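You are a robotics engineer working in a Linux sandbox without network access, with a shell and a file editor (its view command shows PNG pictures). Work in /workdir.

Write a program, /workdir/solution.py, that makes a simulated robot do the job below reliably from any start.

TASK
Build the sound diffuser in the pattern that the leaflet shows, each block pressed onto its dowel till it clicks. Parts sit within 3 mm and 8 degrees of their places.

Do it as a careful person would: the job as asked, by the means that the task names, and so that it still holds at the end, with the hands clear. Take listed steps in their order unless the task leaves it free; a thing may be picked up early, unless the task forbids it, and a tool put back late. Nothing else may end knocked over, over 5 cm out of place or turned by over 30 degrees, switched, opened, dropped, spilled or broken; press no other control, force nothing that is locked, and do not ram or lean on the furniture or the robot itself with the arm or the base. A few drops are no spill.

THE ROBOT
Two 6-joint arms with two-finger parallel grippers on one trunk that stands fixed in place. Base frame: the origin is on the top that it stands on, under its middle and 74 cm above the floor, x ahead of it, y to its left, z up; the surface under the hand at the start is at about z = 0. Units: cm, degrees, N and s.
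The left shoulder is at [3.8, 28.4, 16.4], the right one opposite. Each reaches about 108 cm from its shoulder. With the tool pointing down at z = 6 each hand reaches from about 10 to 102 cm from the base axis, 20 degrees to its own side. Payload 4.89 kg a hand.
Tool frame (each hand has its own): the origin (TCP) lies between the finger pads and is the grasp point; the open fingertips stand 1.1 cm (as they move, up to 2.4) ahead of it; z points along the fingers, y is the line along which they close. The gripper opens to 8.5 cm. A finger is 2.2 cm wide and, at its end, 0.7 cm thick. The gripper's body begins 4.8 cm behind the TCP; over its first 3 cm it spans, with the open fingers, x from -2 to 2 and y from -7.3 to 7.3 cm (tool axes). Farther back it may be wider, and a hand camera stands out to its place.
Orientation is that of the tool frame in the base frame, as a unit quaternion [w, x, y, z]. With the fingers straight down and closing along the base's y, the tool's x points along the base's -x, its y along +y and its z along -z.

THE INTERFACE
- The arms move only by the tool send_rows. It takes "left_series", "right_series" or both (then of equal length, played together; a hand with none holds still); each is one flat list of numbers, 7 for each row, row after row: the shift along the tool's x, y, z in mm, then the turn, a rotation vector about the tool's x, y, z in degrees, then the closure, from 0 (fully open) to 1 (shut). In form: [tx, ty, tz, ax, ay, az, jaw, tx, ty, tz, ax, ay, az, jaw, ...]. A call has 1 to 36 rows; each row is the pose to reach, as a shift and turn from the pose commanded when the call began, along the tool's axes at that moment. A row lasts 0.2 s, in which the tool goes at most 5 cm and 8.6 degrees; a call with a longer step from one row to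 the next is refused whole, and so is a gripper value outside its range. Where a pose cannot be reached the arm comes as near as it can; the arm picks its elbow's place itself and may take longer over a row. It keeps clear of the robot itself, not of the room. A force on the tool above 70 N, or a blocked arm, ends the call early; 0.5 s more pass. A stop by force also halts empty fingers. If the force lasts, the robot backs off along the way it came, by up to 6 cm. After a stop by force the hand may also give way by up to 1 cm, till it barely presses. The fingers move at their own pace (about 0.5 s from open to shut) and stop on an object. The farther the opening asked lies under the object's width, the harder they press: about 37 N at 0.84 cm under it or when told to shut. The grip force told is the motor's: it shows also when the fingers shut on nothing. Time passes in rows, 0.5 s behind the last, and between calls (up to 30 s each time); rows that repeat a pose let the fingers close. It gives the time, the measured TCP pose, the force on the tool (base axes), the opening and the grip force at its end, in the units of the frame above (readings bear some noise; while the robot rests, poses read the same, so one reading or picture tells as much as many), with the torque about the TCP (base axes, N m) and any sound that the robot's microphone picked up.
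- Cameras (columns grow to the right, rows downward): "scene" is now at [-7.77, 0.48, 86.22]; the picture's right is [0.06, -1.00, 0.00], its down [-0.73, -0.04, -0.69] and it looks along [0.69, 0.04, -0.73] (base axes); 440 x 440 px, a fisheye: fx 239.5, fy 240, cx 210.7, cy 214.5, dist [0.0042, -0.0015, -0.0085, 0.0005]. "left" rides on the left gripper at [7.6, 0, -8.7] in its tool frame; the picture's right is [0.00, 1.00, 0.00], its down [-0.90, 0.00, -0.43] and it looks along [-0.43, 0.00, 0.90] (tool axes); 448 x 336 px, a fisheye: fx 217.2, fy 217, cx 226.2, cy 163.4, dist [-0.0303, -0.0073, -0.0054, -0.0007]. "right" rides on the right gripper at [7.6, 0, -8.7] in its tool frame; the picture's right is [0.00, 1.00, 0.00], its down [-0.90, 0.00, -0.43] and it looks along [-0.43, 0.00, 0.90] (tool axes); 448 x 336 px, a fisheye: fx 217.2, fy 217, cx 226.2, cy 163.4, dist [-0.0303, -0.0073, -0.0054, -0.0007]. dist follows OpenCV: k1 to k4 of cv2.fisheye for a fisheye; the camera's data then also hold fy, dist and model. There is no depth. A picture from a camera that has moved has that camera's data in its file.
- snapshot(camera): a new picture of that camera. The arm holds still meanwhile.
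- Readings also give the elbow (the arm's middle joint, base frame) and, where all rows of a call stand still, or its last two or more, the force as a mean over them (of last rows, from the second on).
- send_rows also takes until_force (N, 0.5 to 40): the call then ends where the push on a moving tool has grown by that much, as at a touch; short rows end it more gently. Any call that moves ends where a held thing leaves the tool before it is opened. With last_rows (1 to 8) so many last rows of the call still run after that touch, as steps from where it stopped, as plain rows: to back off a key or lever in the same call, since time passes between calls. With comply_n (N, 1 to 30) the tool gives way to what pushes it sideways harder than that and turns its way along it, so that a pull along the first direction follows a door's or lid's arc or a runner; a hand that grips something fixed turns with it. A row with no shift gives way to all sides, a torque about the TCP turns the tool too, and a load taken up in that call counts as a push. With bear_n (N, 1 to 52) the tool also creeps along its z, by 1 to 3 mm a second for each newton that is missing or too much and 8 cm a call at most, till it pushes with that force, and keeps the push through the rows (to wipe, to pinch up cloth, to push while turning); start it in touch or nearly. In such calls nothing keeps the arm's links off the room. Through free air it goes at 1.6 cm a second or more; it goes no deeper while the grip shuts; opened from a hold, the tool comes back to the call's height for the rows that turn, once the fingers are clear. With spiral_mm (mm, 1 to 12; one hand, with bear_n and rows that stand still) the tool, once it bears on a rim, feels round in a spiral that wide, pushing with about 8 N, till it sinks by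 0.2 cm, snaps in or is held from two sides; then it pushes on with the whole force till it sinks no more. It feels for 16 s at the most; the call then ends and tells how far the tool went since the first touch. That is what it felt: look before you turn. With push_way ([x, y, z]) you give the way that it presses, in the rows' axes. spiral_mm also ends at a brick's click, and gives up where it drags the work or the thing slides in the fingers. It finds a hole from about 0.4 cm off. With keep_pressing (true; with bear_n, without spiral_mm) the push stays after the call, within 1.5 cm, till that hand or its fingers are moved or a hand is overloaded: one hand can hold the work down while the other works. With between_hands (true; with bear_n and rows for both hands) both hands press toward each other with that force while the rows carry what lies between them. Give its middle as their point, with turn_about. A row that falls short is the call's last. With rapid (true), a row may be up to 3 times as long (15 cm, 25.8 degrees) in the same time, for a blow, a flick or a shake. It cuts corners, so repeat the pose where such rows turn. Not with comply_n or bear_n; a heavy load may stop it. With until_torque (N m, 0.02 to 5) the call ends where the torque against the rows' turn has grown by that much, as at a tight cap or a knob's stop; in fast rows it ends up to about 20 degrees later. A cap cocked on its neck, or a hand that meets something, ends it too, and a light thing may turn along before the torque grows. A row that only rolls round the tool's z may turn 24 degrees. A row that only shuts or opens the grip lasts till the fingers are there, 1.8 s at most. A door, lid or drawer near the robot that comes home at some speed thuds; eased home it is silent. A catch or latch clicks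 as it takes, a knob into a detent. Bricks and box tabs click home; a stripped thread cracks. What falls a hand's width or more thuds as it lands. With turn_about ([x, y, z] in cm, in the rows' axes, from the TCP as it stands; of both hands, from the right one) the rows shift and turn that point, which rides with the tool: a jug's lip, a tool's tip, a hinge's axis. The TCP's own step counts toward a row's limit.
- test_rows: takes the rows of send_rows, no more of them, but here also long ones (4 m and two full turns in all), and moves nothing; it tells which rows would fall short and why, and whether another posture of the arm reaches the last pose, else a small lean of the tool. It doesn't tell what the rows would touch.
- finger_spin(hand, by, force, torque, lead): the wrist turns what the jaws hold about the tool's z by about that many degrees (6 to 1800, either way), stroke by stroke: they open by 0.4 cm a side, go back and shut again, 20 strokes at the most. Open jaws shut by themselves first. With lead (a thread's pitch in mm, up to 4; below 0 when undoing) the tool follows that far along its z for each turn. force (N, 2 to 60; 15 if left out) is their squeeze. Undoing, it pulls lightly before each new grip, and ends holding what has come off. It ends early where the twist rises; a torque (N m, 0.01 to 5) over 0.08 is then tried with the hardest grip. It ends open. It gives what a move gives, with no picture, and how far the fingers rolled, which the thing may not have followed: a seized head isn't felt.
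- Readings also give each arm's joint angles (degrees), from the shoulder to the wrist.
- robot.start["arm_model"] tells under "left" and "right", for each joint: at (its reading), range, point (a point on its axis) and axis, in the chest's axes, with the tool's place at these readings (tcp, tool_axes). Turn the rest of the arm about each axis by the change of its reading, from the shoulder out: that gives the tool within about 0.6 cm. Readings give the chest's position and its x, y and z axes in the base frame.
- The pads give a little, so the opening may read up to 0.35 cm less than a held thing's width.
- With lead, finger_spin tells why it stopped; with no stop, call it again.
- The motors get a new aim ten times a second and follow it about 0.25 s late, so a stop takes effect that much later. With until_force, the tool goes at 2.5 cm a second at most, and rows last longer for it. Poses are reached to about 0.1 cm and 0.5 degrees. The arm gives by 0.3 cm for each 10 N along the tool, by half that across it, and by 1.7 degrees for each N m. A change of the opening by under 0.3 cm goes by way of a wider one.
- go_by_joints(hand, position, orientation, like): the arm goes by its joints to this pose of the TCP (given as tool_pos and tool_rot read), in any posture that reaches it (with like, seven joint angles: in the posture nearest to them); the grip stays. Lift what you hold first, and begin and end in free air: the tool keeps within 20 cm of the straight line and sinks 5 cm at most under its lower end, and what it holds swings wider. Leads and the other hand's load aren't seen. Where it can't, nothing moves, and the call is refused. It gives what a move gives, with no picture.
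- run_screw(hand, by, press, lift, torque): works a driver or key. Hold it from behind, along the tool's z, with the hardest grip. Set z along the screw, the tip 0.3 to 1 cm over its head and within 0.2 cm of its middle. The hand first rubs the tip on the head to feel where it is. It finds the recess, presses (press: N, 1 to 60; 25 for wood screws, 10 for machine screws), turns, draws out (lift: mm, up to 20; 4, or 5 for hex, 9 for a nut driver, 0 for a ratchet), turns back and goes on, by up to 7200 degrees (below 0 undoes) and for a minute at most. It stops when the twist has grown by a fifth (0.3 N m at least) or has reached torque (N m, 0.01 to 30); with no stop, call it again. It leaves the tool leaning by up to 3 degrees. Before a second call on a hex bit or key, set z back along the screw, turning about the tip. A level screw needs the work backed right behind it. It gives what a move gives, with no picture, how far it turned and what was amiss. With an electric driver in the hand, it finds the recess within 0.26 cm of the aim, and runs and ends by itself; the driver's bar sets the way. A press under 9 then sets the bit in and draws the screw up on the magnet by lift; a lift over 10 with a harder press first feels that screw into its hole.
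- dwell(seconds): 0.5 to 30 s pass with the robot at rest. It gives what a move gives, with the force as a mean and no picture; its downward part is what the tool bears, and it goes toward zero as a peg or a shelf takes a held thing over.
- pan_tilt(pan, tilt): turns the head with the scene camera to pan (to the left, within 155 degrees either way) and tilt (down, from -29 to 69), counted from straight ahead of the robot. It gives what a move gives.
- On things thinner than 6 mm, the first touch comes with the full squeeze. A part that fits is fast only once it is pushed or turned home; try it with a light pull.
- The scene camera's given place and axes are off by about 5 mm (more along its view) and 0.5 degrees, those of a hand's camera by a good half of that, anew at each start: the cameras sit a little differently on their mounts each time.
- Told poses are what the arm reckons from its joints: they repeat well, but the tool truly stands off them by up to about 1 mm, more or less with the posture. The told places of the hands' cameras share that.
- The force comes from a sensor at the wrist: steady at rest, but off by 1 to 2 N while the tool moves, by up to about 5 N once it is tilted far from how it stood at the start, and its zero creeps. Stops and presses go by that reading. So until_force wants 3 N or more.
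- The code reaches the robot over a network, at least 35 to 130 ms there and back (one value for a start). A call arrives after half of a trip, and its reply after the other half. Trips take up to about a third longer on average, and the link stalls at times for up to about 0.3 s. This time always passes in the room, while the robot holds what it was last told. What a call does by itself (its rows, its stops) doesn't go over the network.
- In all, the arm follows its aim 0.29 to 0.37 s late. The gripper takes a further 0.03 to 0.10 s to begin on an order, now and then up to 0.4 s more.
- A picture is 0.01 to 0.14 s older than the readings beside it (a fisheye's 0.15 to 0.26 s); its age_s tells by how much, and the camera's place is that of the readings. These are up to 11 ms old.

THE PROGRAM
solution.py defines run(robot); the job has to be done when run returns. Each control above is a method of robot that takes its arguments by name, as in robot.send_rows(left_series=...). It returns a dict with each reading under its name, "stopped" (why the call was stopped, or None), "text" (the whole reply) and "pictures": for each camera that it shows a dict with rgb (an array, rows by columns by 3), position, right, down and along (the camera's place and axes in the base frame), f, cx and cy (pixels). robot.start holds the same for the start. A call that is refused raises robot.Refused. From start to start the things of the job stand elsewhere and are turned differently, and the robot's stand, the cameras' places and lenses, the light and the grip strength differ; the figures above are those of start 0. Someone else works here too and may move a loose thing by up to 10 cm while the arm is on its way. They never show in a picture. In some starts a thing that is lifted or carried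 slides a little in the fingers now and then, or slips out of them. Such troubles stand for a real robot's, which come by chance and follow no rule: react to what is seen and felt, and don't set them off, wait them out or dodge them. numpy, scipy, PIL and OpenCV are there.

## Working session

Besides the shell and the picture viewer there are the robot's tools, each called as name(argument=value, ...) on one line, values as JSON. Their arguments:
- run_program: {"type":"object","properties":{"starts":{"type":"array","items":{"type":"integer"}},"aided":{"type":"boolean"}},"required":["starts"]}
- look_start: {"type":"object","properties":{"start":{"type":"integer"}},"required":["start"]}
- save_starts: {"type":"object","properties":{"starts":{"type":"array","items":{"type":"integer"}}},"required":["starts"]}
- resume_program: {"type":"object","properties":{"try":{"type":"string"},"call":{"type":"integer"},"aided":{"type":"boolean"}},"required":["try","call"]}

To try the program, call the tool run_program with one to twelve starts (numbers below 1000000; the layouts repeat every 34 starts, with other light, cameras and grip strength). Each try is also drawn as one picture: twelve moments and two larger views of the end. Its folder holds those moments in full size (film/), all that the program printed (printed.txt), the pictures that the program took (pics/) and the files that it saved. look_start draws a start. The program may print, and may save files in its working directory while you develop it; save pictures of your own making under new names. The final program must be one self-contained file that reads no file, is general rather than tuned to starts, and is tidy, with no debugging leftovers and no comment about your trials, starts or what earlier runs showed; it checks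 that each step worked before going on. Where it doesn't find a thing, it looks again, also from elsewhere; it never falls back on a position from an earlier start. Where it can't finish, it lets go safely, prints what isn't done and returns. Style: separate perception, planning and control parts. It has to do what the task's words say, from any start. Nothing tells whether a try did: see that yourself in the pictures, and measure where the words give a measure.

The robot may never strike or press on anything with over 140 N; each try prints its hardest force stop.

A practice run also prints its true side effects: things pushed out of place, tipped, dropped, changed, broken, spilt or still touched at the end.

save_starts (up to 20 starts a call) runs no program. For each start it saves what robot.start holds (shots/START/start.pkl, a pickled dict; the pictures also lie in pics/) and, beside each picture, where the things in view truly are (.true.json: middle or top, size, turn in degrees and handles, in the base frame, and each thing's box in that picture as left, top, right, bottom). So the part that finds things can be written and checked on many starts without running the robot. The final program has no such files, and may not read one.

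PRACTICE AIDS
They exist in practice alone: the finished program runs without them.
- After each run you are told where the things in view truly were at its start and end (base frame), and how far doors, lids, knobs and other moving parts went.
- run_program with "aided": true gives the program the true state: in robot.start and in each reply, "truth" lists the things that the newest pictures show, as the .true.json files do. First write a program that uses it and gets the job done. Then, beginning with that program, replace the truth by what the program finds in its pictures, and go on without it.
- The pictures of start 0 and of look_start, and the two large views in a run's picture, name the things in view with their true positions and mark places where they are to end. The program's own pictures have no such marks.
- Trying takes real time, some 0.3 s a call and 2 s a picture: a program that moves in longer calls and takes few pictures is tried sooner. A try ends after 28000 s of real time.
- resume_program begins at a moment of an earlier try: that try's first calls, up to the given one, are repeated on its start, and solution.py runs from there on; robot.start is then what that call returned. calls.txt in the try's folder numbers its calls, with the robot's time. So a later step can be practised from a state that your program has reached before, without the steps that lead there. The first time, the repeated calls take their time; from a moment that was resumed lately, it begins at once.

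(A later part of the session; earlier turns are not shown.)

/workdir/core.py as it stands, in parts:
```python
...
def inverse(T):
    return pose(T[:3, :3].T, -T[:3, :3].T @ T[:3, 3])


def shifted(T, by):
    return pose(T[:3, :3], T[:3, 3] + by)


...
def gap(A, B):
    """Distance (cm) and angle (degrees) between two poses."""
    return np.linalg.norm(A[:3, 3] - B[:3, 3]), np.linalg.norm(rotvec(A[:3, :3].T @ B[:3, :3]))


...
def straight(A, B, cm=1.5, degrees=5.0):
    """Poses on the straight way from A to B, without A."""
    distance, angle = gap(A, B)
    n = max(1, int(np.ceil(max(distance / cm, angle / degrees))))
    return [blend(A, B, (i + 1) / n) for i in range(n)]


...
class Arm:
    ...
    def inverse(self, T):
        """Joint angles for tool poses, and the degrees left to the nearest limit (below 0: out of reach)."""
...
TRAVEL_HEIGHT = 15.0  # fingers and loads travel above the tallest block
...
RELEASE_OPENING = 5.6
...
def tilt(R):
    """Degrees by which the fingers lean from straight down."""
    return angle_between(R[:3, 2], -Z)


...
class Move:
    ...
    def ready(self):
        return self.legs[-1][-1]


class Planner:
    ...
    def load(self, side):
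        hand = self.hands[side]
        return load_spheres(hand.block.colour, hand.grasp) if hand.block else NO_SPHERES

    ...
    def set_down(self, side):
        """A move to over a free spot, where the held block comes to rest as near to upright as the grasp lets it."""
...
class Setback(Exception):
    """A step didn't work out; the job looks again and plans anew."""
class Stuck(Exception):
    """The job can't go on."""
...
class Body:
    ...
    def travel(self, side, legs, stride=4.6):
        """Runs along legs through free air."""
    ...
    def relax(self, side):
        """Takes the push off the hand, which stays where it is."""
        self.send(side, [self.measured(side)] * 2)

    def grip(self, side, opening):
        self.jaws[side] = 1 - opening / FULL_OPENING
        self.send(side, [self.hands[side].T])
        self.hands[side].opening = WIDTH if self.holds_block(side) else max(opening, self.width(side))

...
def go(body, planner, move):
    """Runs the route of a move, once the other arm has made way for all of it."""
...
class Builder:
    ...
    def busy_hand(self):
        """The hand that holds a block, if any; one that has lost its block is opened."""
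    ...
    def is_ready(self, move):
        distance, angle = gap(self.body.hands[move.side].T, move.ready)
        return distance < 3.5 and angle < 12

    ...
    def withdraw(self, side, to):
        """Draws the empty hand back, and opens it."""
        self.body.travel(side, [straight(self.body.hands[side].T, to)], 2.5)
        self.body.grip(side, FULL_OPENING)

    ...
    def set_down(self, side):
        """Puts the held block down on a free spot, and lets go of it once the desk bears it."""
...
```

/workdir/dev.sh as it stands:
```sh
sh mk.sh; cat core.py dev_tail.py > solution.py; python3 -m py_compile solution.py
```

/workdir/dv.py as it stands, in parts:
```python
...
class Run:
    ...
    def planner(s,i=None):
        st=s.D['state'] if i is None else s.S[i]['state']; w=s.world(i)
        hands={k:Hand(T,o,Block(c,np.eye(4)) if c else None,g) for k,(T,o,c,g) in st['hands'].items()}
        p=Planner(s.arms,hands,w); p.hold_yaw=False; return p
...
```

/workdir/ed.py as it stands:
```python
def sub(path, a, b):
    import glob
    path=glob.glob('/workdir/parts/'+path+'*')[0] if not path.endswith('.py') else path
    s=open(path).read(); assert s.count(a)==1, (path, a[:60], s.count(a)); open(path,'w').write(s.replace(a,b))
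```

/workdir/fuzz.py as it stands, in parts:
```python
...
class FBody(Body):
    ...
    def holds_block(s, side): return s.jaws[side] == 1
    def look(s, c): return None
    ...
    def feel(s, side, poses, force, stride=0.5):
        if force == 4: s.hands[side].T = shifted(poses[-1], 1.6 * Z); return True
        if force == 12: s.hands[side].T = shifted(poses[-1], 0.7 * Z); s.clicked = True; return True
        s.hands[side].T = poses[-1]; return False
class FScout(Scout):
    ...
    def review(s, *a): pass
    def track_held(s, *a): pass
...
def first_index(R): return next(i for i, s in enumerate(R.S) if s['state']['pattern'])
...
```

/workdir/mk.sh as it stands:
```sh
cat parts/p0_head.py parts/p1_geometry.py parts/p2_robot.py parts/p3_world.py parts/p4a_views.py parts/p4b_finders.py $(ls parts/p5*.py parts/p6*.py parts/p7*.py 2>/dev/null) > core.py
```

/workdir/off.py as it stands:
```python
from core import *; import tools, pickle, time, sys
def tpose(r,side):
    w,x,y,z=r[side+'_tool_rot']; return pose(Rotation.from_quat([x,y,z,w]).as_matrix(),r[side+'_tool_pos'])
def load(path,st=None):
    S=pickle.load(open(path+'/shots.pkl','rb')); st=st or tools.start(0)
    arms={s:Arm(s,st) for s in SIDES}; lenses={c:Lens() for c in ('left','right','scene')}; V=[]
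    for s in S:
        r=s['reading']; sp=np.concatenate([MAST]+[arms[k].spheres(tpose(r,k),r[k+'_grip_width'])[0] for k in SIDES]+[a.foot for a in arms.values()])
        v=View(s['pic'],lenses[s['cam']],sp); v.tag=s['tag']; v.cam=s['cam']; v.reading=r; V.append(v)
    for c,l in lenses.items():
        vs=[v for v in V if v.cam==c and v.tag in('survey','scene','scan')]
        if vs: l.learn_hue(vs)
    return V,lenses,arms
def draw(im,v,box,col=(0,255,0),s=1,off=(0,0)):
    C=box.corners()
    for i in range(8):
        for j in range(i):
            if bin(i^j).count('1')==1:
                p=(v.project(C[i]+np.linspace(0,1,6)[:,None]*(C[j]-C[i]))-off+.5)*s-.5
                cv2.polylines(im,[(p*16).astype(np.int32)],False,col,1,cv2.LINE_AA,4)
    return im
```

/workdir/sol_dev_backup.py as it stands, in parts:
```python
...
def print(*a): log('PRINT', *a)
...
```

```bash
cd /workdir; cat dev_tail.py fuzz.py; (timeout 560 python3 fuzz.py 0 1 > o1.txt 2>&1 &)
```

```text
# ---------------- dev instrumentation
import pickle, time, traceback, builtins
np.set_printoptions(precision=2, suppress=True, linewidth=200)
_S = dict(shots=[], t0=time.time(), b=None, calls=0)
def log(*a):
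    b = _S['b']
    with open('log.txt', 'a') as f: builtins.print(f"[{b.body.reading['t'] if b else 0:.0f} p{len(_S['shots'])}]", *a, file=f)
def print(*a): log('PRINT', *a)
def bs(b): return f"{b.colour}{b.centre} t{angle_between(b.T[:3,2],Z):.0f} s{b.support:.2f}"
def gs(g): return f"{g[:3,3]} {rotvec(g[:3,:3]@DOWN.T)}"
def spy(owner, name, after):
    f = getattr(owner, name) if owner else globals()[name]
    def g(*a, **k):
        t = time.process_time(); r = f(*a, **k); after(r, time.process_time() - t, *a, **k); return r
    setattr(owner, name, g) if owner else globals().__setitem__(name, g)
def _state():
    b = _S['b']; w = b.world
    return dict(frame=w.frame, sheet=w.sheet, desk=w.desk, boards=[x.T for x in w.boards], loose=[(x.colour, x.T, x.ends_known, x.moves) for x in w.loose], pattern=dict(w.pattern), placed=dict(w.placed),
                hands={s: (h.T, h.opening, h.block.colour if h.block else None, h.grasp) for s, h in b.body.hands.items()}, lenses={c: (l.error, l.hue) for c, l in b.body.lenses.items()})
def _view(r, dt, self, camera, picture):
    r.n = len(_S['shots'])
    _S['shots'].append(dict(cam=camera, pic={k: v for k, v in picture.items() if k != 'rgb'}, png=cv2.imencode('.png', np.asarray(picture['rgb'], np.uint8))[1], tag='',
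                            reading={k: v for k, v in self.reading.items() if k not in ('pictures', 'arm_model', 'truth', 'text')}, state=_state()))
spy(Body, 'view', _view)
def _send(r, dt, self, side, poses, **o):
    _S['calls'] += 1; R = self.reading
    if R['stopped'] or R.get('heard') or 'bear_n' in o: log('  send', side[0], o.get('until_force', 'spiral' if o else ''), 'p', R[side + '_tool_pos'], 'F', R[side + '_ft_force'], 'w', R[side + '_grip_width'], (R['stopped'] or '').replace('stopped in row', '').replace('the force on the tool changed', 'F')[:(150 if 'bear_n' in o else 24 if o else 90)], R.get('heard'))
    elif gap(self.measured(side), poses[-1])[0] > 0.5: log('  SHORT', side[0], poses[-1][:3, 3], R[side + '_tool_pos'], R[side + '_joint angles'], R['text'][:200])
spy(Body, 'send', _send)
spy(Scout, 'check_shoulders', lambda r, dt, s: log('shoulders', [bs(b) for b in s.world.loose], [s.planner.free_yaws(k) for k in SIDES]))
spy(Scout, 'survey', lambda r, dt, s: log('survey', s.world.desk, s.world.frame[:2, 3], round(heading(s.world.frame[:, 0]), 1), ''.join(c[:3][-1] + c[0] for c in s.world.pattern.values()), [l.error[:3] for l in s.body.lenses.values()], '\n   ' + '\n   '.join(bs(b) for b in s.world.loose)))
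spy(Scout, 'look_at', lambda r, dt, s, p, d, n=1, **k: log('look_at', np.array(p), d, len(r), 'of', n) if d < 43 or not r else 0)
spy(Scout, 'add_blocks', lambda r, dt, s, v, near=None, radius=0: log('add', near, {c: s.missing(c) for c in COLOURS if s.missing(c)}))
spy(Scout, 'lose', lambda r, dt, s, b: log('LOSE', bs(b)))
spy(Scout, 'find_frame', lambda r, dt, s: log('FINDFRAME', s.world.frame[:2, 3], round(heading(s.world.frame[:, 0]), 1)))
spy(Scout, 'track_block', lambda r, dt, s, b, v: log('tracked', bs(b), b.ends_known, len(b.views)))
spy(None, 'hole_contrast', lambda r, dt, v, b, e, s: log('  hole', b.colour, e, round(r, 3), 't', round(angle_between(b.T[:3, 2], Z))) if r is not None else 0)
spy(None, 'fit_held', lambda r, dt, v, c, T: log('  held', c, round(r.support, 2), r.count, (inverse(T) @ r.T)[:3, 3], rotvec((inverse(T) @ r.T)[:3, :3])))
spy(None, 'track_frame', lambda r, dt, v, w, o=(): log('  frame', None if r is None else ((inverse(w.frame) @ r)[:2, 3], round(heading((inverse(w.frame) @ r)[:, 0]), 2)), round(fit_frame([v], w, w.frame if r is None else r, (.15,), o).support, 2)))
spy(Planner, 'next_pick', lambda r, dt, s: log('pick', r and (r.side, bs(r.block), r.opening, 'tilt', round(tilt(r.goal)), 'pitch', round(tilt(inverse(r.block.T) @ r.goal))), f'{dt:.1f}s'))
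spy(Planner, 'set_down', lambda r, dt, s, side: log('set_down', r and (r.goal[:3, 3], round(tilt(r.goal))), f'{dt:.1f}s'))
spy(Planner, 'seating', lambda r, dt, s, side: log('NO SEATING', gs(s.hands[side].grasp)) if not r and tilt(s.hands[side].grasp) < 25 else 0)
spy(Builder, 'leave_on', lambda r, dt, s, side, cell: log('PLACED', cell, s.world.placed[cell], len(s.world.placed)))
_po = Builder.press_on
def _p(self, move): _S['goal'] = move.goal; _S['sp'] = 0; return _po(self, move)
Builder.press_on = _p
_lo = Builder.leave_on
def _l(self, side, cell):
    if 'goal' in _S: log('  ERR', side[0], self.body.hands[side].block.colour, (inverse(_S['goal']) @ self.body.measured(side))[:3, 3], 'spirals', _S['sp'], 'pitch', round(tilt(self.body.hands[side].grasp)))
    return _lo(self, side, cell)
Builder.leave_on = _l
spy(Body, 'search_hole', lambda r, dt, s, side: _S.__setitem__('sp', _S['sp'] + 1))
_init = Builder.__init__
def _i(self, robot): _init(self, robot); _S['b'] = self
Builder.__init__ = _i
_fetch = Builder.fetch
def _f(self):
    if self.body.reading['t'] > 1500: raise Stuck('DEV LIMIT')
    return _fetch(self)
Builder.fetch = _f
_run = run
def run(robot):
    try: _run(robot)
    except Exception: log('CRASH', traceback.format_exc())
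    log('END placed', len(_S['b'].world.placed), 'calls', _S['calls'], 'real', round(time.time() - _S['t0']), 'cpu', round(time.process_time()))
    pickle.dump(dict(shots=_S['shots'], state=_state()), open('dev.pkl', 'wb'))
"""Planner-only simulation of the job on surveyed worlds, with random moves and drops."""
import os; os.environ['OMP_NUM_THREADS']='1'; os.environ['OPENBLAS_NUM_THREADS']='1'
from dv import *
import core, collections, traceback
class FBody(Body):
    def __init__(s, arms, hands):
        s.arms, s.hands, s.jaws, s.clicked, s.reading = arms, hands, dict.fromkeys(SIDES, 0.0), False, {'stopped': None}
    def measured(s, side): return s.hands[side].T
    def width(s, side): return s.hands[side].opening
    def send(s, side, poses, **o): s.hands[side].T = poses[-1]; return True
    def follow(s, side, legs, stride=4.6, **o): s.hands[side].T = legs[-1][-1]; return True
    def holds_block(s, side): return s.jaws[side] == 1
    def look(s, c): return None
    def wipe(s, side, d): s.hands[side].T = shifted(s.hands[side].T, d)
    def feel(s, side, poses, force, stride=0.5):
        if force == 4: s.hands[side].T = shifted(poses[-1], 1.6 * Z); return True
        if force == 12: s.hands[side].T = shifted(poses[-1], 0.7 * Z); s.clicked = True; return True
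        s.hands[side].T = poses[-1]; return False
class FScout(Scout):
    def survey(s): pass
    def find_blocks(s): pass
    def review(s, *a): pass
    def track_held(s, *a): pass
    def track_block(s, b, v):
        if not b.ends_known and b.turns_left() == 1 and s.rng.random() < 0.5: b.turn_ends()
        b.ends_known = True
    def seek_hole(s, b): b.ends_sought = True; s.track_block(b, None)
core.track_frame = lambda v, w, o=(): w.frame
def place(w, p, b, rng, near, radius, lying):
    others = [x for x in w.loose if x is not b] + w.frame_boxes() + w.placed_boxes() + w.leaflet_boxes()
    for _ in range(300):
        c = near[:2] + radius * rng.uniform(0.2, 1) * compass(360)[rng.integers(360)][:2]
        R = turn(Z, rng.uniform(0, 360)) @ (b.T[:3, :3] if lying is None else lying)
        if np.abs(R[2]).max() < 0.99: R = turn(Z, rng.uniform(0, 360))
        e = np.abs(R) @ b.half; T = pose(R, (*c, e[2])); pts = apply(T, block_outline(b.colour, 1.1).points)
        on = [(Box(x.T, (*BOARD_SIZE[:2], 99)).distance(pts) < 0) for x in w.boards]
        if any(0 < o.mean() < 0.7 for o in on): continue
        if any(o.any() for o in on): T[2, 3] += 1.1; pts = pts + 1.1 * Z
        if not (12 < c[0] < 64 and w.desk[0] + 5 < c[1] < w.desk[1] - 5): continue
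        if min(x.distance(pts).min() for x in others) < 0.3: continue
        if sphere_gap(np.column_stack([pts, 0 * pts[:, 0]]), np.concatenate([p.fixtures()] + [p.body_spheres(k) for k in SIDES])) < 1: continue
        if any(Box(T, 2 * b.half).distance(a.shoulder_ball(p.joints(k)[:1]))[0] < 8.7 for k, a in p.arms.items()): continue
        b.T = T; return
def first_index(R): return next(i for i, s in enumerate(R.S) if s['state']['pattern'])
def simulate(R, seed, verbose=False):
    rng = np.random.default_rng(seed); i = first_index(R); p = R.planner(i); w = p.world
    B = Builder.__new__(Builder); B.world, B.planner, B.body = w, p, FBody(p.arms, p.hands)
    B.scout = FScout(B.body, p, w); B.scout.rng = rng; B.misses = B.fresh_looks = 0
    n = collections.Counter(); take = B.take; msgs = []
    def _take(m):
        n['take'] += 1
        if verbose: print('take', m.side, m.block.colour, m.block.centre, m.block.turns_left(), round(tilt(m.goal)))
        take(m)
        if seed and rng.random() < 0.12:
            h = p.hands[m.side]; b, h.block = h.block, None; B.body.grip(m.side, 8.5); h.T = shifted(h.T, max(0, 20 - h.T[2, 3]) * Z)
            place(w, p, b, rng, b.centre + rng.random() * (w.frame[:3, 3] - b.centre), 12, RESTING[rng.choice(4, p=(.15, .35, .35, .15))]); w.loose.append(b); b.moves = 0; n['drop'] += 1
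        if n['take'] > 50: raise Stuck('loop')
    B.take = _take; drag = B.drag
    def _drag(m):
        n['take'] += 1; T = shifted(m.block.T, m.slide)
        if verbose: print('DRAG', m.side, m.block.colour, m.block.centre, m.slide, round(tilt(m.goal)))
        drag(m); m.block.T = T; msgs.append('drag')
    B.drag = _drag
    for c in COLOURS:
        for b in [b for b in w.loose if b.colour == c][3:]: w.loose.remove(b)
    if seed:
        for k in rng.choice(len(w.loose), 3, replace=False): place(w, p, w.loose[k], rng, w.loose[k].centre, 10, None)
    core.print = lambda *a: msgs.append(' '.join(map(str, a))) or (verbose and print(*a))
    t = time.process_time(); why = ''
    try: B.build()
    except Stuck as e: why = str(e) + ' ' + '; '.join(f"{b.colour}{b.centre.round()}t{b.turns_left()}" for b in w.loose if b.colour == w.due())
    return B, f"placed {len(w.placed)} takes {n['take']} drops {n['drop']} setbacks {len(msgs)} cpu {time.process_time() - t:.0f} {why}"
def worlds():
    best = {}
    for d in sorted(glob.glob('runs/*/dev.pkl')): best[int(d.split('start')[1].split('/')[0]) % 34] = d.split('/')[1]
    return best
def job(a):
    name, seeds = a; R = Run(name); out = []
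    for s in seeds:
        try: out.append((name, s, simulate(R, s)[1]))
        except Exception: out.append((name, s, 'CRASH ' + traceback.format_exc()[-300:]))
    return out
if __name__ == '__main__':
    import multiprocessing as mp
    seeds = range(int(sys.argv[1]), int(sys.argv[2])); W = worlds()
    names = [W[int(k)] for k in sys.argv[3:]] or [W[k] for k in sorted(W)]
    tot = []
    with mp.Pool(2) as P:
        for out in P.imap(job, [(n, seeds) for n in names]):
            for name, s, r in out:
                f = r.split(); tot.append(f)
                if f[0] == 'CRASH' or f[1] != '12' or int(f[3]) - 2 * int(f[5]) > 20 or int(f[7]) > 3: print(name, s, r, flush=True)
    ok = [f for f in tot if f[1] == '12']; print(len(ok), 'of', len(tot), 'mean takes', np.mean([int(f[3]) for f in ok]).round(1), 'cpu', np.mean([int(f[9]) for f in ok]).round())
```

```bash
cd /workdir; for i in $(seq 1 56); do pgrep -f fuzz.py >/dev/null || break; sleep 10; done; cat o1.txt
```

```text
014_start15 0 placed 11 takes 14 drops 0 setbacks 0 cpu 87 too many tries 
20 of 21 mean takes 15.0 cpu 17.0
```

```bash
cd /workdir; cat fz1.py; timeout 500 python3 fz1.py 014_start15 0 v | tail -40
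```

```text
from fuzz import *
import bind, why
R=Run(sys.argv[1]); v=len(sys.argv)>3
B,r=simulate(R,int(sys.argv[2]),v); p=B.planner; print(r); print(p.world.desk,p.world.frame[:2,3],p.world.sheet[:2,3],[p.free_yaws(s) for s in SIDES],[p.joints(s).round().tolist() for s in SIDES])
print([(b.colour,b.centre.round().tolist(),b.turns_left(),b.moves) for b in p.world.loose])
for b in p.world.loose:
    if b.colour==p.world.due(): print(b.colour,b.centre,b.T[:3,2]); why.why(p,b,'shift'); bind.report(p,b,6)
pickle.dump((p.world,p.hands),open('fz.pkl','wb'))
take right cream [31.53 36.94  2.6 ] 0 0
take right cream [20.82 19.91  2.11] 0 17
take right cream [50.45 -6.77  1.5 ] 0 0
take right orange [ 25.91 -32.71   3.85] 0 15
take right orange [ 36.11 -33.35   3.85] 0 0
take left orange [30.23 23.71  3.85] 0 0
take left blue [40.83 35.22  5.1 ] 0 0
take right blue [ 32.51 -41.38   5.1 ] 0 0
take left blue [62.02 30.49  2.25] 1 0
take left blue [48.5  29.5   3.35] 1 45
take left blue [48.5 29.5  5.1] 0 0
take right black [ 57.6  -28.75   5.25] 0 0
take right black [ 48.39 -22.62   6.35] 0 0
take left black [14.7  30.03  2.25] 1 45
placed 11 takes 14 drops 0 setbacks 0 cpu 105 too many tries 
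(np.float64(-58.0), np.float64(59.0)) [29.91 -0.11] [57.6 -1.1] [(np.float64(-140.0), np.float64(140.0)), (np.float64(-140.0), np.float64(140.0))] [[-30.0, 12.0, 122.0, 93.0, 69.0, 22.0], [-15.0, -5.0, 60.0, 55.0, 90.0, 0.0]]
[]
```

```bash
cd /workdir; cat > t10.py <<'E'
from fuzz import *
R=Run('014_start15'); p=R.planner(first_index(R)); w,h=pickle.load(open('fz.pkl','rb'))
p.world=w; p.hands.update(h); p.hold_yaw=False
for k in range(6):
    m=p.set_down('left'); print(m.goal[:3,3], round(tilt(m.goal)), m.ready[:3,3], p.arms['left'].inverse(m.ready)[0].round(), gap(p.hands['left'].T,m.ready))
    p.hands['left'].T=m.ready
E
python3 t10.py; cat dv.py ed.py sm lg tl
```

```text
[40.41 40.31  4.22] 45 [40.41 40.31  7.22] [[-34.  10. 124.  92.  72.  19.]] (np.float64(3.5355339059327378), np.float64(0.0))
[42.91 37.81  4.22] 45 [42.91 37.81  7.22] [[-30.  12. 122.  93.  69.  22.]] (np.float64(3.5355339059327378), np.float64(0.0))
[40.41 40.31  4.22] 45 [40.41 40.31  7.22] [[-34.  10. 124.  92.  72.  19.]] (np.float64(3.5355339059327378), np.float64(0.0))
[42.91 37.81  4.22] 45 [42.91 37.81  7.22] [[-30.  12. 122.  93.  69.  22.]] (np.float64(3.5355339059327378), np.float64(0.0))
[40.41 40.31  4.22] 45 [40.41 40.31  7.22] [[-34.  10. 124.  92.  72.  19.]] (np.float64(3.5355339059327378), np.float64(0.0))
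[42.91 37.81  4.22] 45 [42.91 37.81  7.22] [[-30.  12. 122.  93.  69.  22.]] (np.float64(3.5355339059327378), np.float64(0.0))
from core import *; import tools, pickle, time, sys, glob
from off import tpose, draw
np.set_printoptions(precision=2, suppress=True, linewidth=200)
class Run:
    def __init__(s, name):
        s.path=glob.glob('runs/'+name)[0]; s.D=pickle.load(open(s.path+'/dev.pkl','rb')); s.S=s.D['shots']
        st=tools.start(0); s.arms={k:Arm(k,st) for k in SIDES}
    def view(s,i):
        sh=s.S[i]; r=sh['reading']; pic=dict(sh['pic']); pic['rgb']=cv2.imdecode(sh['png'],1)
        sp=np.concatenate([MAST]+[s.arms[k].spheres(tpose(r,k),r[k+'_grip_width'],(1,0,0,0))[0] for k in SIDES]+[a.foot for a in s.arms.values()])
        if not hasattr(s,'lenses'):
            s.lenses={}
            for c,(e,h) in s.D['state']['lenses'].items():
                l=Lens(); l.error=e; l.hue=h; s.lenses[c]=l
        v=View(pic,s.lenses[sh['cam']],sp); v.cam=sh['cam']; v.reading=r; v.state=sh['state']; v.n=i; return v
    def world(s,i=None):
        st=s.D['state'] if i is None else s.S[i]['state']; w=World(); w.frame=st['frame']; w.sheet=st['sheet']; w.desk=st['desk']
        w.boards=[Box(T,BOARD_SIZE) for T in st['boards']]; w.pattern=dict(st['pattern']); w.placed=dict(st['placed'])
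        for c,T,ek,m in st['loose']:
            b=Block(c,T); b.ends_known=ek; b.moves=m; w.loose.append(b)
        return w
    def planner(s,i=None):
        st=s.D['state'] if i is None else s.S[i]['state']; w=s.world(i)
        hands={k:Hand(T,o,Block(c,np.eye(4)) if c else None,g) for k,(T,o,c,g) in st['hands'].items()}
        p=Planner(s.arms,hands,w); p.hold_yaw=False; return p
    def img(s,i,sc=1,boxes=True):
        v=s.view(i); im=np.ascontiguousarray(cv2.resize(v.rgb.astype(np.uint8),None,fx=sc,fy=sc,interpolation=cv2.INTER_CUBIC))
        if boxes:
            w=s.world(i)
            for b in w.loose+w.placed_boxes()+w.frame_boxes()[:1]:
                if v.sees(b.centre[None]).all() or True:
                    if (b.centre-v.eye)@v.axes[2]>2: draw(im,v,b,(0,255,0),sc)
            for k,(T,o,c,g) in v.state['hands'].items():
                if c: draw(im,v,Box(tpose(v.reading,k)@inverse(g),block_size(c)),(255,0,255),sc)
        cv2.putText(im,f"{i} {v.cam} t={v.reading['t']:.0f}",(4,14),0,0.45,(255,255,0),1); return im
def save(ims,path,cols=3):
    h=max(i.shape[0] for i in ims); w=max(i.shape[1] for i in ims); rows=(len(ims)+cols-1)//cols
    M=np.zeros((rows*h,cols*w,3),np.uint8)
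    for k,i in enumerate(ims): M[k//cols*h:k//cols*h+i.shape[0],k%cols*w:k%cols*w+i.shape[1]]=i
    cv2.imwrite(path,M[...,::-1])
if __name__=='__main__':
    R=Run(sys.argv[1]); save([R.img(int(i),1,sys.argv[2]=='b') for i in sys.argv[3:]],'v/a.png',min(3,len(sys.argv)-3))
def sub(path, a, b):
    import glob
    path=glob.glob('/workdir/parts/'+path+'*')[0] if not path.endswith('.py') else path
    s=open(path).read(); assert s.count(a)==1, (path, a[:60], s.count(a)); open(path,'w').write(s.replace(a,b))
#!/bin/bash
for d in runs/$1_start*; do s=${d#runs/}; echo "== $s"; ./lg $s | grep -E "PRINT|CRASH|END|LOSE|FINDFRAME|NO SEAT|Error|File|SHORT" | sed 's/PRINT //; s/Trying again: //' | awk '{k=$0; sub(/^\[[^]]*\] /,"",k); if (k!=p) print; p=k}' | cut -c1-${2:-150} | tail -${3:-12}; done
#!/bin/bash
sed 's/array//g; s/np.float64//g; s/  */ /g; s/\[ /[/g; s/ \]/]/g' runs/$1/log.txt
#!/bin/bash
# tl run from to
./lg $1 | awk -F'[[ ]' -v a=$2 -v b=$3 '/^\[/ && $2+0>=a && $2+0<=b' | grep -vE "${4:-held|frame \(}" | sed "s/'//g" | cut -c1-${5:-150}
```

```bash
cd /workdir; cat > e1.py <<'E'
from ed import sub
sub('p7', '''        move = planner.set_down(side)
        if not move:
            raise Stuck("there is no room to put a block down")
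        go(body, planner, move)
        view = body.look(side)
        scout.track_held(side, view)
        scout.review(view)
        move = planner.set_down(side)
        if not (move and self.is_ready(move)):
            return
        go(body, planner, move)
        borne''', '''        for looked in (False, True):
            move = planner.set_down(side)
            if not move:
                raise Stuck("there is no room to put a block down")
            go(body, planner, move)
            if not looked:
                view = body.look(side)
                scout.track_held(side, view)
                scout.review(view)
        borne''')
sub('p7', '''    def finish(self):
        """Lets go of what is still held, takes the hands away, and tells what isn't done."""
        for _ in range(6):
            try:
                side = self.busy_hand()
                if side:
                    self.set_down(side)
                    continue
''', '''    def let_go(self, side):
        """Lowers the held block where it is, till something bears it, and lets go of it."""
        body, hand = self.body, self.body.hands[side]
        body.feel(side, [shifted(hand.T, -hand.T[2, 3] * Z)], 4)
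        hand.block = None
        body.relax(side)
        body.grip(side, RELEASE_OPENING)
        self.withdraw(side, shifted(hand.T, TRAVEL_HEIGHT * Z))

    def finish(self):
        """Lets go of what is still held, takes the hands away, and tells what isn't done."""
        for attempt in range(6):
            try:
                side = self.busy_hand()
                if side:
                    (self.set_down if attempt < 3 else self.let_go)(side)
                    continue
''')
sub('p7', '''        body.travel(side, [straight(hand.T, shifted(hand.T, (move.ready[2, 3] - hand.T[2, 3]) * Z))], 1.0)
        raise Setback("the block didn't click home")
''', '''        body.travel(side, [straight(hand.T, shifted(hand.T, (move.ready[2, 3] - hand.T[2, 3]) * Z))], 1.0)
        if body.holds_block(side):
            raise Setback("the block didn't click home")
''')
E
python3 e1.py && ./dev.sh && timeout 300 python3 fuzz.py 0 1 15 16 9
```

```text
3 of 3 mean takes 16.0 cpu 18.0
```

run_program(starts=[1,2,0,3,7,9])

```text
start 1: the program ran to its end; ended at 810 s after 383 calls; force stops 0; side effects: none; picture: runs/016_start1/film.png
truly, at the start (base frame, cm): diffuser frame middle [23.7, -7.4, 1.6], turned 41.0 degrees; diffuser block middle [32.6, 26.9, 2.6], turned 60.0 degrees; diffuser block middle [37.8, -35.2, 2.6], turned 1.0 degrees; diffuser block middle [26.9, 38.3, 2.1], turned -3.0 degrees; diffuser block middle [40.1, 27.2, 5.1], turned 56.0 degrees; diffuser block middle [26.6, 19.7, 5.1], turned -175.0 degrees; diffuser block middle [29.5, -27.0, 3.9], turned 31.0 degrees; diffuser block middle [45.4, 2.5, 2.3], turned 3.0 degrees; diffuser block middle [42.6, -27.2, 6.4], turned 131.0 degrees; diffuser block middle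 [19.5, 14.0, 6.4], turned -95.0 degrees; diffuser block middle [44.6, -39.7, 6.4], turned 125.0 degrees; diffuser leaflet middle [62.5, -10.6, 13.3], turned -91.0 degrees; block board middle [33.5, 22.5, 0.6], turned -90.0 degrees; block board middle [32.9, -38.8, 0.6], turned -92.0 degrees
truly, at the end (base frame, cm): diffuser frame middle [23.4, -7.5, 1.6], turned 41.0 degrees; diffuser block middle [22.7, -10.2, 3.5], turned 41.0 degrees; diffuser block middle [22.2, -16.8, 3.5], turned -49.0 degrees; diffuser block middle [23.2, -3.6, 3.5], turned 41.0 degrees; diffuser block middle [29.3, -10.7, 4.8], turned -49.0 degrees; diffuser block middle [25.7, -13.8, 6.0], turned 41.0 degrees; diffuser block middle [26.2, -7.1, 6.0], turned -50.0 degrees; diffuser block middle [26.7, -0.5, 6.0], turned -49.0 degrees; diffuser block middle [29.8, -4.1, 4.8], turned 131.0 degrees; diffuser block middle [16.0, -9.7, 4.8], turned -49.0 degrees; diffuser block middle [19.1, -13.3, 7.3], turned -140.0 degrees; diffuser block middle [32.8, -7.6, 7.3], turned -49.0 degrees; diffuser block middle [19.6, -6.6, 7.3], turned -140.0 degrees
truly, parts that move: film viewer take-up reel turns from 0 (shut) to 360 (open) degrees: 0 at the start, 0 to 0 on the way, 0 at the end

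start 2: the program ran to its end; ended at 729 s after 353 calls; force stops 0; side effects: none; picture: runs/016_start2/film.png
truly, at the start (base frame, cm): diffuser frame middle [34.1, -6.8, 1.6], turned 0.0 degrees; diffuser block middle [47.6, 26.1, 2.6], turned -78.0 degrees; diffuser block middle [53.3, -44.5, 1.5], turned 17.0 degrees; diffuser block middle [41.9, 10.9, 2.6], turned -50.0 degrees; diffuser block middle [14.7, -56.4, 2.3], turned 48.0 degrees; diffuser block middle [32.0, 23.6, 5.1], turned 178.0 degrees; diffuser block middle [27.4, -26.1, 5.1], turned 5.0 degrees; diffuser block middle [28.1, 3.5, 3.5], turned 179.0 degrees; diffuser block middle [31.3, -49.5, 3.9], turned -90.0 degrees; diffuser block middle [16.8, 6.4, 3.3], turned -14.0 degrees; diffuser block middle [20.2, -37.1, 6.4], turned -175.0 degrees; diffuser block middle [42.5, 36.0, 6.4], turned -6.0 degrees; diffuser block middle [44.8, -51.9, 6.4], turned -121.0 degrees; diffuser leaflet middle [61.4, -9.9, 13.3], turned -88.0 degrees; block board middle [33.5, -38.5, 0.6], turned -90.0 degrees; block board middle [33.5, 22.5, 0.6], turned -90.0 degrees
truly, at the end (base frame, cm): diffuser frame middle [33.9, -6.8, 1.6], turned 0.0 degrees; diffuser block middle [36.2, -3.7, 3.5], turned -90.0 degrees; diffuser block middle [26.8, -13.1, 3.5], turned 90.0 degrees; diffuser block middle [31.5, -8.4, 3.5], turned -90.0 degrees; diffuser block middle [25.3, -57.0, 2.3], turned 58.0 degrees; diffuser block middle [32.0, 23.6, 5.1], turned 178.0 degrees; diffuser block middle [56.1, -44.1, 4.0], turned 0.0 degrees; diffuser block middle [43.5, -29.1, 5.1], turned 150.0 degrees; diffuser block middle [26.8, -3.7, 4.8], turned 90.0 degrees; diffuser block middle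 [40.9, -8.4, 4.8], turned -90.0 degrees; diffuser block middle [38.7, -41.4, 6.4], turned 150.0 degrees; diffuser block middle [42.5, 36.0, 6.4], turned -6.0 degrees; diffuser block middle [44.8, -51.9, 6.4], turned -121.0 degrees
truly, parts that move: film viewer take-up reel turns from 0 (shut) to 360 (open) degrees: 0 at the start, 0 to 0 on the way, 0 at the end

start 0: the program ran to its end; ended at 776 s after 386 calls; force stops 0; side effects: none; picture: runs/016_start0/film.png
truly, at the start (base frame, cm): diffuser frame middle [22.1, 1.7, 1.6], turned 27.0 degrees; diffuser block middle [37.5, 46.4, 2.6], turned -179.0 degrees; diffuser block middle [15.8, -17.1, 2.0], turned -178.0 degrees; diffuser block middle [23.8, 31.3, 2.6], turned -21.0 degrees; diffuser block middle [52.0, -34.1, 3.3], turned -149.0 degrees; diffuser block middle [27.6, 42.1, 5.1], turned 37.0 degrees; diffuser block middle [27.8, -34.9, 5.1], turned -77.0 degrees; diffuser block middle [54.6, 32.9, 2.3], turned -35.0 degrees; diffuser block middle [40.5, -42.1, 3.9], turned 12.0 degrees; diffuser block middle [44.9, 13.0, 2.8], turned -154.0 degrees; diffuser block middle [22.5, -16.2, 6.4], turned 105.0 degrees; diffuser block middle [36.3, 29.9, 6.4], turned -14.0 degrees; diffuser block middle [57.0, -25.5, 2.3], turned -85.0 degrees; diffuser leaflet middle [62.4, 4.4, 13.3], turned -87.0 degrees; block board middle [33.5, 32.5, 0.6], turned -90.0 degrees; block board middle [33.5, -28.5, 0.6], turned -90.0 degrees
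truly, at the end (base frame, cm): diffuser frame middle [21.9, 1.7, 1.6], turned 26.0 degrees; diffuser block middle [20.5, -0.8, 3.5], turned 26.0 degrees; diffuser block middle [18.3, -7.1, 3.5], turned 116.0 degrees; diffuser block middle [22.6, 5.5, 3.5], turned 26.0 degrees; diffuser block middle [14.2, 1.4, 4.8], turned 116.0 degrees; diffuser block middle [26.8, 7.6, 6.0], turned 26.0 degrees; diffuser block middle [22.5, -5.0, 6.0], turned -64.0 degrees; diffuser block middle [24.7, 1.3, 6.0], turned 116.0 degrees; diffuser block middle [28.9, 3.4, 4.8], turned 26.0 degrees; diffuser block middle [26.8, -2.9, 4.8], turned -154.0 degrees; diffuser block middle [31.0, -0.8, 7.3], turned 116.0 degrees; diffuser block middle [16.2, -2.8, 7.3], turned -154.0 degrees; diffuser block middle [18.4, 3.4, 7.3], turned 26.0 degrees
truly, parts that move: film viewer take-up reel turns from 0 (shut) to 360 (open) degrees: 0 at the start, 0 to 0 on the way, 0 at the end

start 3: the program ran to its end; ended at 758 s after 375 calls; force stops 0; side effects: none; picture: runs/016_start3/film.png
truly, at the start (base frame, cm): diffuser frame middle [33.3, -2.5, 1.6], turned -109.0 degrees; diffuser block middle [56.5, 35.8, 1.5], turned -2.0 degrees; diffuser block middle [23.2, -20.7, 2.6], turned -16.0 degrees; diffuser block middle [44.1, 17.2, 2.6], turned -35.0 degrees; diffuser block middle [56.7, -36.5, 3.3], turned -159.0 degrees; diffuser block middle [39.7, 30.7, 5.1], turned -111.0 degrees; diffuser block middle [29.8, -54.0, 2.3], turned 170.0 degrees; diffuser block middle [46.6, 40.8, 5.1], turned -162.0 degrees; diffuser block middle [28.2, -33.3, 3.9], turned 12.0 degrees; diffuser block middle [29.8, 44.1, 3.3], turned -109.0 degrees; diffuser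 block middle [40.2, -19.9, 6.4], turned 161.0 degrees; diffuser block middle [19.4, 35.7, 5.3], turned 103.0 degrees; diffuser block middle [50.8, -55.3, 2.3], turned -68.0 degrees; diffuser leaflet middle [67.6, -3.2, 13.3], turned -90.0 degrees; block board middle [38.5, -33.5, 0.6], turned -90.0 degrees; block board middle [38.5, 27.5, 0.6], turned -90.0 degrees
truly, at the end (base frame, cm): diffuser frame middle [33.1, -2.6, 1.6], turned -109.0 degrees; diffuser block middle [35.3, -5.8, 3.5], turned -19.0 degrees; diffuser block middle [32.4, 0.1, 3.5], turned 71.0 degrees; diffuser block middle [29.4, 6.1, 3.5], turned -19.0 degrees; diffuser block middle [38.3, 3.1, 4.8], turned -109.0 degrees; diffuser block middle [33.8, -10.3, 6.0], turned 161.0 degrees; diffuser block middle [30.9, -4.3, 6.0], turned 161.0 degrees; diffuser block middle [27.9, 1.6, 6.0], turned -109.0 degrees; diffuser block middle [29.4, -8.8, 4.8], turned -19.0 degrees; diffuser block middle [26.4, -2.8, 4.8], turned 71.0 degrees; diffuser block middle [36.8, -1.4, 7.3], turned 162.0 degrees; diffuser block middle [33.9, 4.6, 7.3], turned 71.0 degrees; diffuser block middle [24.9, -7.3, 7.3], turned 72.0 degrees
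truly, parts that move: film viewer take-up reel turns from 0 (shut) to 360 (open) degrees: 0 at the start, 0 to 0 on the way, 0 at the end

start 7: the program ran to its end; ended at 1520 s after 746 calls; force stops 0; side effects: none; picture: runs/016_start7/film.png
truly, at the start (base frame, cm): diffuser frame middle [39.2, -3.8, 1.6], turned -89.0 degrees; diffuser block middle [31.6, 20.4, 2.6], turned -12.0 degrees; diffuser block middle [24.4, -38.6, 2.6], turned -176.0 degrees; diffuser block middle [45.1, 11.3, 2.0], turned -96.0 degrees; diffuser block middle [50.3, -46.7, 3.9], turned 115.0 degrees; diffuser block middle [23.5, 9.7, 2.8], turned 152.0 degrees; diffuser block middle [60.1, -27.4, 2.3], turned -72.0 degrees; diffuser block middle [35.7, 31.4, 5.1], turned 122.0 degrees; diffuser block middle [35.3, -45.2, 3.9], turned 51.0 degrees; diffuser block middle [45.9, 30.7, 3.9], turned 84.0 degrees; diffuser block middle [31.8, -16.2, 4.5], turned -89.0 degrees; diffuser block middle [54.6, 49.7, 2.3], turned -32.0 degrees; diffuser block middle [44.3, -27.5, 6.4], turned 157.0 degrees; diffuser leaflet middle [65.7, 2.0, 13.3], turned -92.0 degrees; block board middle [38.3, 27.6, 0.6], turned -91.0 degrees; block board middle [38.5, -33.5, 0.6], turned -90.0 degrees
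truly, at the end (base frame, cm): diffuser frame middle [39.1, -3.8, 1.6], turned -89.0 degrees; diffuser block middle [32.7, 3.1, 3.5], turned -89.0 degrees; diffuser block middle [37.5, -1.5, 3.5], turned -89.0 degrees; diffuser block middle [42.3, -6.1, 3.5], turned -89.0 degrees; diffuser block middle [47.5, -38.4, 3.4], turned -92.0 degrees; diffuser block middle [23.5, 9.7, 2.8], turned 152.0 degrees; diffuser block middle [60.1, -27.4, 2.3], turned -72.0 degrees; diffuser block middle [35.7, 31.4, 5.1], turned 122.0 degrees; diffuser block middle [42.1, 3.3, 4.8], turned -179.0 degrees; diffuser block middle [37.6, -10.9, 4.8], turned 1.0 degrees; diffuser block middle [18.5, -11.0, 5.3], turned -30.0 degrees; diffuser block middle [54.6, 49.7, 2.3], turned -32.0 degrees; diffuser block middle [45.0, -27.4, 6.3], turned 145.0 degrees
truly, parts that move: film viewer take-up reel turns from 0 (shut) to 360 (open) degrees: 0 at the start, 0 to 0 on the way, 0 at the end

start 9: the program ran to its end; ended at 757 s after 383 calls; force stops 0; side effects: none; picture: runs/016_start9/film.png
truly, at the start (base frame, cm): diffuser frame middle [37.4, -2.5, 1.6], turned -92.0 degrees; diffuser block middle [42.7, 43.9, 2.1], turned 167.0 degrees; diffuser block middle [38.5, -18.6, 2.4], turned 30.0 degrees; diffuser block middle [23.2, -37.3, 3.9], turned 74.0 degrees; diffuser block middle [32.8, 38.3, 5.1], turned 176.0 degrees; diffuser block middle [31.4, -53.5, 2.3], turned -67.0 degrees; diffuser block middle [21.8, -5.2, 4.0], turned 142.0 degrees; diffuser block middle [19.9, -24.3, 3.2], turned -70.0 degrees; diffuser block middle [28.5, 25.0, 3.9], turned 48.0 degrees; diffuser block middle [47.9, -42.2, 6.4], turned 147.0 degrees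; diffuser block middle [44.0, 28.9, 6.4], turned 150.0 degrees; diffuser block middle [61.6, -29.6, 2.3], turned 1.0 degrees; diffuser leaflet middle [66.7, 7.7, 13.3], turned -92.0 degrees; block board middle [38.5, -33.5, 0.6], turned -90.0 degrees; block board middle [36.3, 29.0, 0.6], turned -100.0 degrees
truly, at the end (base frame, cm): diffuser frame middle [37.1, -2.3, 1.6], turned -92.0 degrees; diffuser block middle [31.1, 4.9, 3.5], turned 178.0 degrees; diffuser block middle [40.1, -4.8, 3.5], turned 88.0 degrees; diffuser block middle [35.6, 0.1, 3.5], turned -2.0 degrees; diffuser block middle [35.3, -9.3, 4.8], turned 179.0 degrees; diffuser block middle [30.9, 0.2, 6.0], turned 88.0 degrees; diffuser block middle [35.4, -4.6, 6.0], turned 88.0 degrees; diffuser block middle [40.0, -9.5, 6.0], turned 178.0 degrees; diffuser block middle [30.8, -4.4, 4.8], turned -92.0 degrees; diffuser block middle [40.5, 4.6, 4.8], turned 88.0 degrees; diffuser block middle [40.3, -0.1, 7.3], turned -92.0 degrees; diffuser block middle [35.8, 4.8, 7.3], turned 178.0 degrees; diffuser block middle [30.6, -9.1, 7.3], turned 88.0 degrees
truly, parts that move: film viewer take-up reel turns from 0 (shut) to 360 (open) degrees: 0 at the start, 0 to 0 on the way, 0 at the end
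```

```bash
cd /workdir; ./sm 016 150 14
```

```text
== 016_start0
[669 p76] LOSE black[55.96 -30.42 2.25] t90 s0.96
[669 p76] the black block isn't where it was
[776 p88] SHORT r [46.56 -39.01 57.02] [46.99, -39.21, 56.71] [-15.3, -4.4, 0.0, 59.8, 54.9, 89.7, -0.5] t: 776.2
[776 p88] All twelve blocks have clicked home.
[776 p88] END placed 12 calls 300 real 741 cpu 45
== 016_start1
[124 p29] SHORT r [22.26 -3.01 18.83] [22.42, -3.43, 19.48] [59.1, 11.9, 0.0, 98.7, 78.0, 108.6, -94.0] t: 123.5
[126 p29] SHORT r [19.59 0.83 13.21] [19.6, 0.6, 14.14] [68.6, 17.7, 0.0, 101.2, 88.0, 115.7, -110.1] t: 125.8
[810 p87] All twelve blocks have clicked home.
[810 p87] END placed 12 calls 298 real 792 cpu 48
== 016_start2
[179 p35] LOSE cream[41.93 10.88 2.6] t0 s0.93
[179 p35] the cream block wasn't grasped
[722 p92] Stopping: no orange block can be found or reached
[729 p92] Not done: the dowels at (row, column) [(0, 1), (0, 3), (1, 0), (1, 2), (2, 1), (2, 2), (2, 3)] have no block.
[729 p92] END placed 5 calls 263 real 722 cpu 64
== 016_start3
[758 p83] All twelve blocks have clicked home.
[758 p83] END placed 12 calls 294 real 729 cpu 43
== 016_start7
[1249 p174] the orange block wasn't grasped
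[1286 p179] LOSE orange[47.46 -38.44 3.35] t90 s0.92
[1286 p179] the orange block wasn't grasped
[1331 p184] LOSE orange[47.47 -38.37 3.35] t90 s0.96
[1331 p184] the orange block wasn't grasped
[1369 p189] LOSE orange[47.47 -38.47 3.35] t90 s0.90
[1369 p189] the orange block wasn't grasped
[1432 p198] LOSE orange[47.46 -38.37 3.35] t90 s0.98
[1432 p198] the orange block wasn't grasped
[1469 p203] LOSE orange[47.46 -38.47 3.35] t90 s0.93
[1469 p203] the orange block wasn't grasped
[1516 p211] Stopping: DEV LIMIT
[1520 p211] Not done: the dowels at (row, column) [(0, 1), (0, 3), (1, 0), (1, 2), (2, 1), (2, 2), (2, 3)] have no block.
[1520 p211] END placed 5 calls 537 real 1428 cpu 100
== 016_start9
[407 p53] the right hand didn't arrive: stopped in row 10 (right hand): the held thing left the tool; the commanded pose is now the measured one
[407 p53] The blue block has slipped out of the right hand.
[757 p85] All twelve blocks have clicked home.
[757 p85] END placed 12 calls 300 real 753 cpu 45
```

```bash
cd /workdir; ./tl 016_start2 280 740 "held|frame \(|send|hole|ERR" 170
```

```text
[285 p45] tracked cream[44.46 15.39 2.6] t0 s0.90 True 4
[285 p45] pick (left, cream[44.46 15.39 2.6] t0 s0.90, 7.4, tilt, 0, pitch, 0) 0.3s
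[314 p47] PLACED (1, 1) cream 3
[314 p47] pick (left, orange[16.75 6.33 3.18] t16 s0.95, 7.4, tilt, 16, pitch, 0) 0.5s
[319 p48] tracked orange[16.83 6.33 3.27] t17 s0.95 True 8
[319 p48] pick (left, orange[16.83 6.33 3.27] t17 s0.95, 7.4, tilt, 17, pitch, 0) 0.4s
[350 p50] PLACED (1, 3) orange 4
[350 p50] pick (left, orange[31.27 -49.51 3.85] t0 s0.93, 7.4, tilt, 32, pitch, 32) 0.4s
[355 p51] tracked orange[31.33 -49.51 3.85] t0 s0.93 False 8
[355 p51] pick (left, orange[31.33 -49.51 3.85] t0 s0.93, 7.4, tilt, 32, pitch, 32) 0.4s
[366 p52] set_down (([40.38, 13.11, 5.35]), 32) 0.2s
[373 p53] set_down (([40.29, 13.15, 5.32]), 32) 0.2s
[384 p53] pick (left, orange[41.05 13.5 3.85] t0 s0.93, 7.4, tilt, 0, pitch, 0) 0.4s
[387 p54] tracked orange[40.94 13.5 3.85] t0 s0.93 True 1
[387 p54] pick (left, orange[40.94 13.5 3.85] t0 s0.93, 7.4, tilt, 0, pitch, 0) 0.5s
[419 p56] PLACED (0, 0) orange 5
[419 p56] pick (right, black[20.16 -37.09 6.35] t0 s0.89, 7.4, tilt, 32, pitch, 32) 1.7s
[429 p57] tracked black[20.18 -37.06 6.35] t0 s0.89 True 8
[429 p57] pick (right, black[20.18 -37.06 6.35] t0 s0.89, 7.4, tilt, 32, pitch, 32) 1.6s
[441 p58] set_down (([39.01, -41.85, 10.52]), 32) 0.3s
[445 p59] set_down (([39.06, -41.85, 10.5]), 32) 0.2s
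[456 p59] pick (right, orange[14.67 -56.36 2.25] t90 s0.90, 0, tilt, 30, pitch, 84) 1.1s
[461 p60] look_at [16.92 -53.89 2.25] 19 1 of 1
[461 p60] tracked orange[14.61 -56.35 2.25] t90 s0.90 True 8
[461 p60] pick (right, orange[14.61 -56.35 2.25] t90 s0.90, 0, tilt, 30, pitch, 96) 1.0s
[466 p61] tracked orange[14.6 -56.32 2.25] t90 s0.90 True 9
[466 p61] pick (right, orange[14.6 -56.32 2.25] t90 s0.90, 0, tilt, 30, pitch, 110) 1.9s
[466 p61] pick (right, orange[14.6 -56.32 2.25] t90 s0.90, 0, tilt, 30, pitch, 110) 1.8s
[474 p62] tracked orange[14.59 -56.27 2.25] t90 s0.90 True 10
[474 p62] pick (right, orange[14.59 -56.27 2.25] t90 s0.90, 0, tilt, 30, pitch, 110) 1.9s
[505 p64] look_at [19.21 -58.18 2.25] 26 2 of 2
[505 p64] pick (right, orange[14.8 -57.08 2.25] t90 s1.01, 0, tilt, 15, pitch, 95) 1.1s
[514 p65] look_at [16.92 -54.49 2.25] 19 1 of 1
[514 p65] tracked orange[14.86 -57.09 2.25] t90 s1.01 True 3
[514 p65] pick (right, orange[14.86 -57.09 2.25] t90 s1.01, 0, tilt, 30, pitch, 95) 1.0s
[520 p66] tracked orange[14.85 -57.1 2.25] t90 s1.01 True 4
[520 p66] pick (right, orange[14.85 -57.1 2.25] t90 s1.01, 0, tilt, 30, pitch, 95) 1.1s
[548 p68] look_at [17.85 -57.1 2.25] 26 2 of 2
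[548 p68] pick (right, blue[27.38 -26.14 5.1] t0 s0.97, 7.4, tilt, 0, pitch, 0) 0.6s
[552 p69] tracked blue[27.35 -26.11 5.1] t0 s0.97 True 8
[552 p69] pick (right, blue[27.35 -26.11 5.1] t0 s0.97, 7.4, tilt, 15, pitch, 15) 0.7s
[552 p69] pick (right, blue[27.35 -26.11 5.1] t0 s0.97, 7.4, tilt, 15, pitch, 15) 0.7s
[555 p70] tracked blue[27.29 -25.5 5.18] t10 s0.97 True 1
[555 p70] pick (right, blue[27.29 -25.5 5.18] t10 s0.97, 7.4, tilt, 5, pitch, 15) 0.7s
[567 p71] set_down (([56.07, -43.78, 7.66]), 5) 0.3s
[572 p72] set_down (([56.05, -43.79, 7.67]), 5) 0.3s
[583 p72] pick (right, blue[40.97 -28.95 5.1] t0 s0.95, 7.4, tilt, 0, pitch, 0) 0.6s
[586 p73] tracked blue[40.96 -28.88 5.1] t0 s0.95 True 1
[586 p73] pick (right, blue[40.96 -28.88 5.1] t0 s0.95, 7.4, tilt, 0, pitch, 0) 0.6s
[598 p74] set_down (([43.55, -29.04, 8.77]), 0) 0.3s
[601 p75] set_down (([43.58, -29.05, 8.74]), 0) 0.3s
[612 p75] pick (right, blue[43.49 -29.04 5.1] t0 s0.95, 7.4, tilt, 0, pitch, 0) 0.6s
[614 p76] tracked blue[43.51 -29.04 5.1] t0 s0.95 True 1
[614 p76] pick (right, blue[43.51 -29.04 5.1] t0 s0.95, 7.4, tilt, 0, pitch, 0) 0.6s
[626 p77] set_down (([43.58, -29.01, 8.7]), 0) 0.2s
[629 p78] set_down (([43.57, -29.01, 8.73]), 0) 0.2s
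[640 p78] pick (right, orange[19.29 -56.88 2.25] t90 s1.02, 0, tilt, 15, pitch, 97) 0.4s
[647 p79] look_at [21.08 -54.05 2.25] 19 1 of 1
[647 p79] tracked orange[19.3 -56.89 2.25] t90 s1.02 True 3
[647 p79] pick (right, orange[19.3 -56.89 2.25] t90 s1.02, 0, tilt, 15, pitch, 83) 0.3s
[651 p80] tracked orange[19.29 -56.88 2.25] t90 s1.02 True 4
[651 p80] pick (right, orange[19.29 -56.88 2.25] t90 s1.02, 0, tilt, 15, pitch, 83) 0.3s
[679 p82] look_at [22.29 -56.88 2.25] 26 2 of 2
[679 p82] pick None 0.2s
[687 p84] look_at [43.48 -29. 5.1] 26 2 of 2
[697 p86] look_at [25.17 -56.94 2.25] 26 2 of 2
[697 p86] pick (left, orange[25.14 -56.96 2.25] t90 s0.97, 7.4, tilt, 45, pitch, 45) 0.2s
[700 p87] look_at [26.96 -54.15 2.25] 19 1 of 1
[700 p87] tracked orange[25.15 -56.96 2.25] t90 s0.97 True 3
[700 p87] pick None 0.2s
[708 p89] look_at [43.46 -29.1 5.1] 26 2 of 2
[717 p91] look_at [25.15 -56.96 2.25] 26 2 of 2
[717 p91] pick (left, orange[25.24 -56.94 2.25] t90 s1.02, 7.4, tilt, 45, pitch, 45) 0.2s
[722 p92] look_at [27.03 -54.11 2.25] 19 1 of 1
[722 p92] tracked orange[25.21 -56.95 2.25] t90 s1.02 True 3
[722 p92] pick None 0.2s
[722 p92] PRINT Stopping: no orange block can be found or reached
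[729 p92] PRINT Not done: the dowels at (row, column) [(0, 1), (0, 3), (1, 0), (1, 2), (2, 1), (2, 2), (2, 3)] have no block.
[729 p92] END placed 5 calls 263 real 722 cpu 64
```

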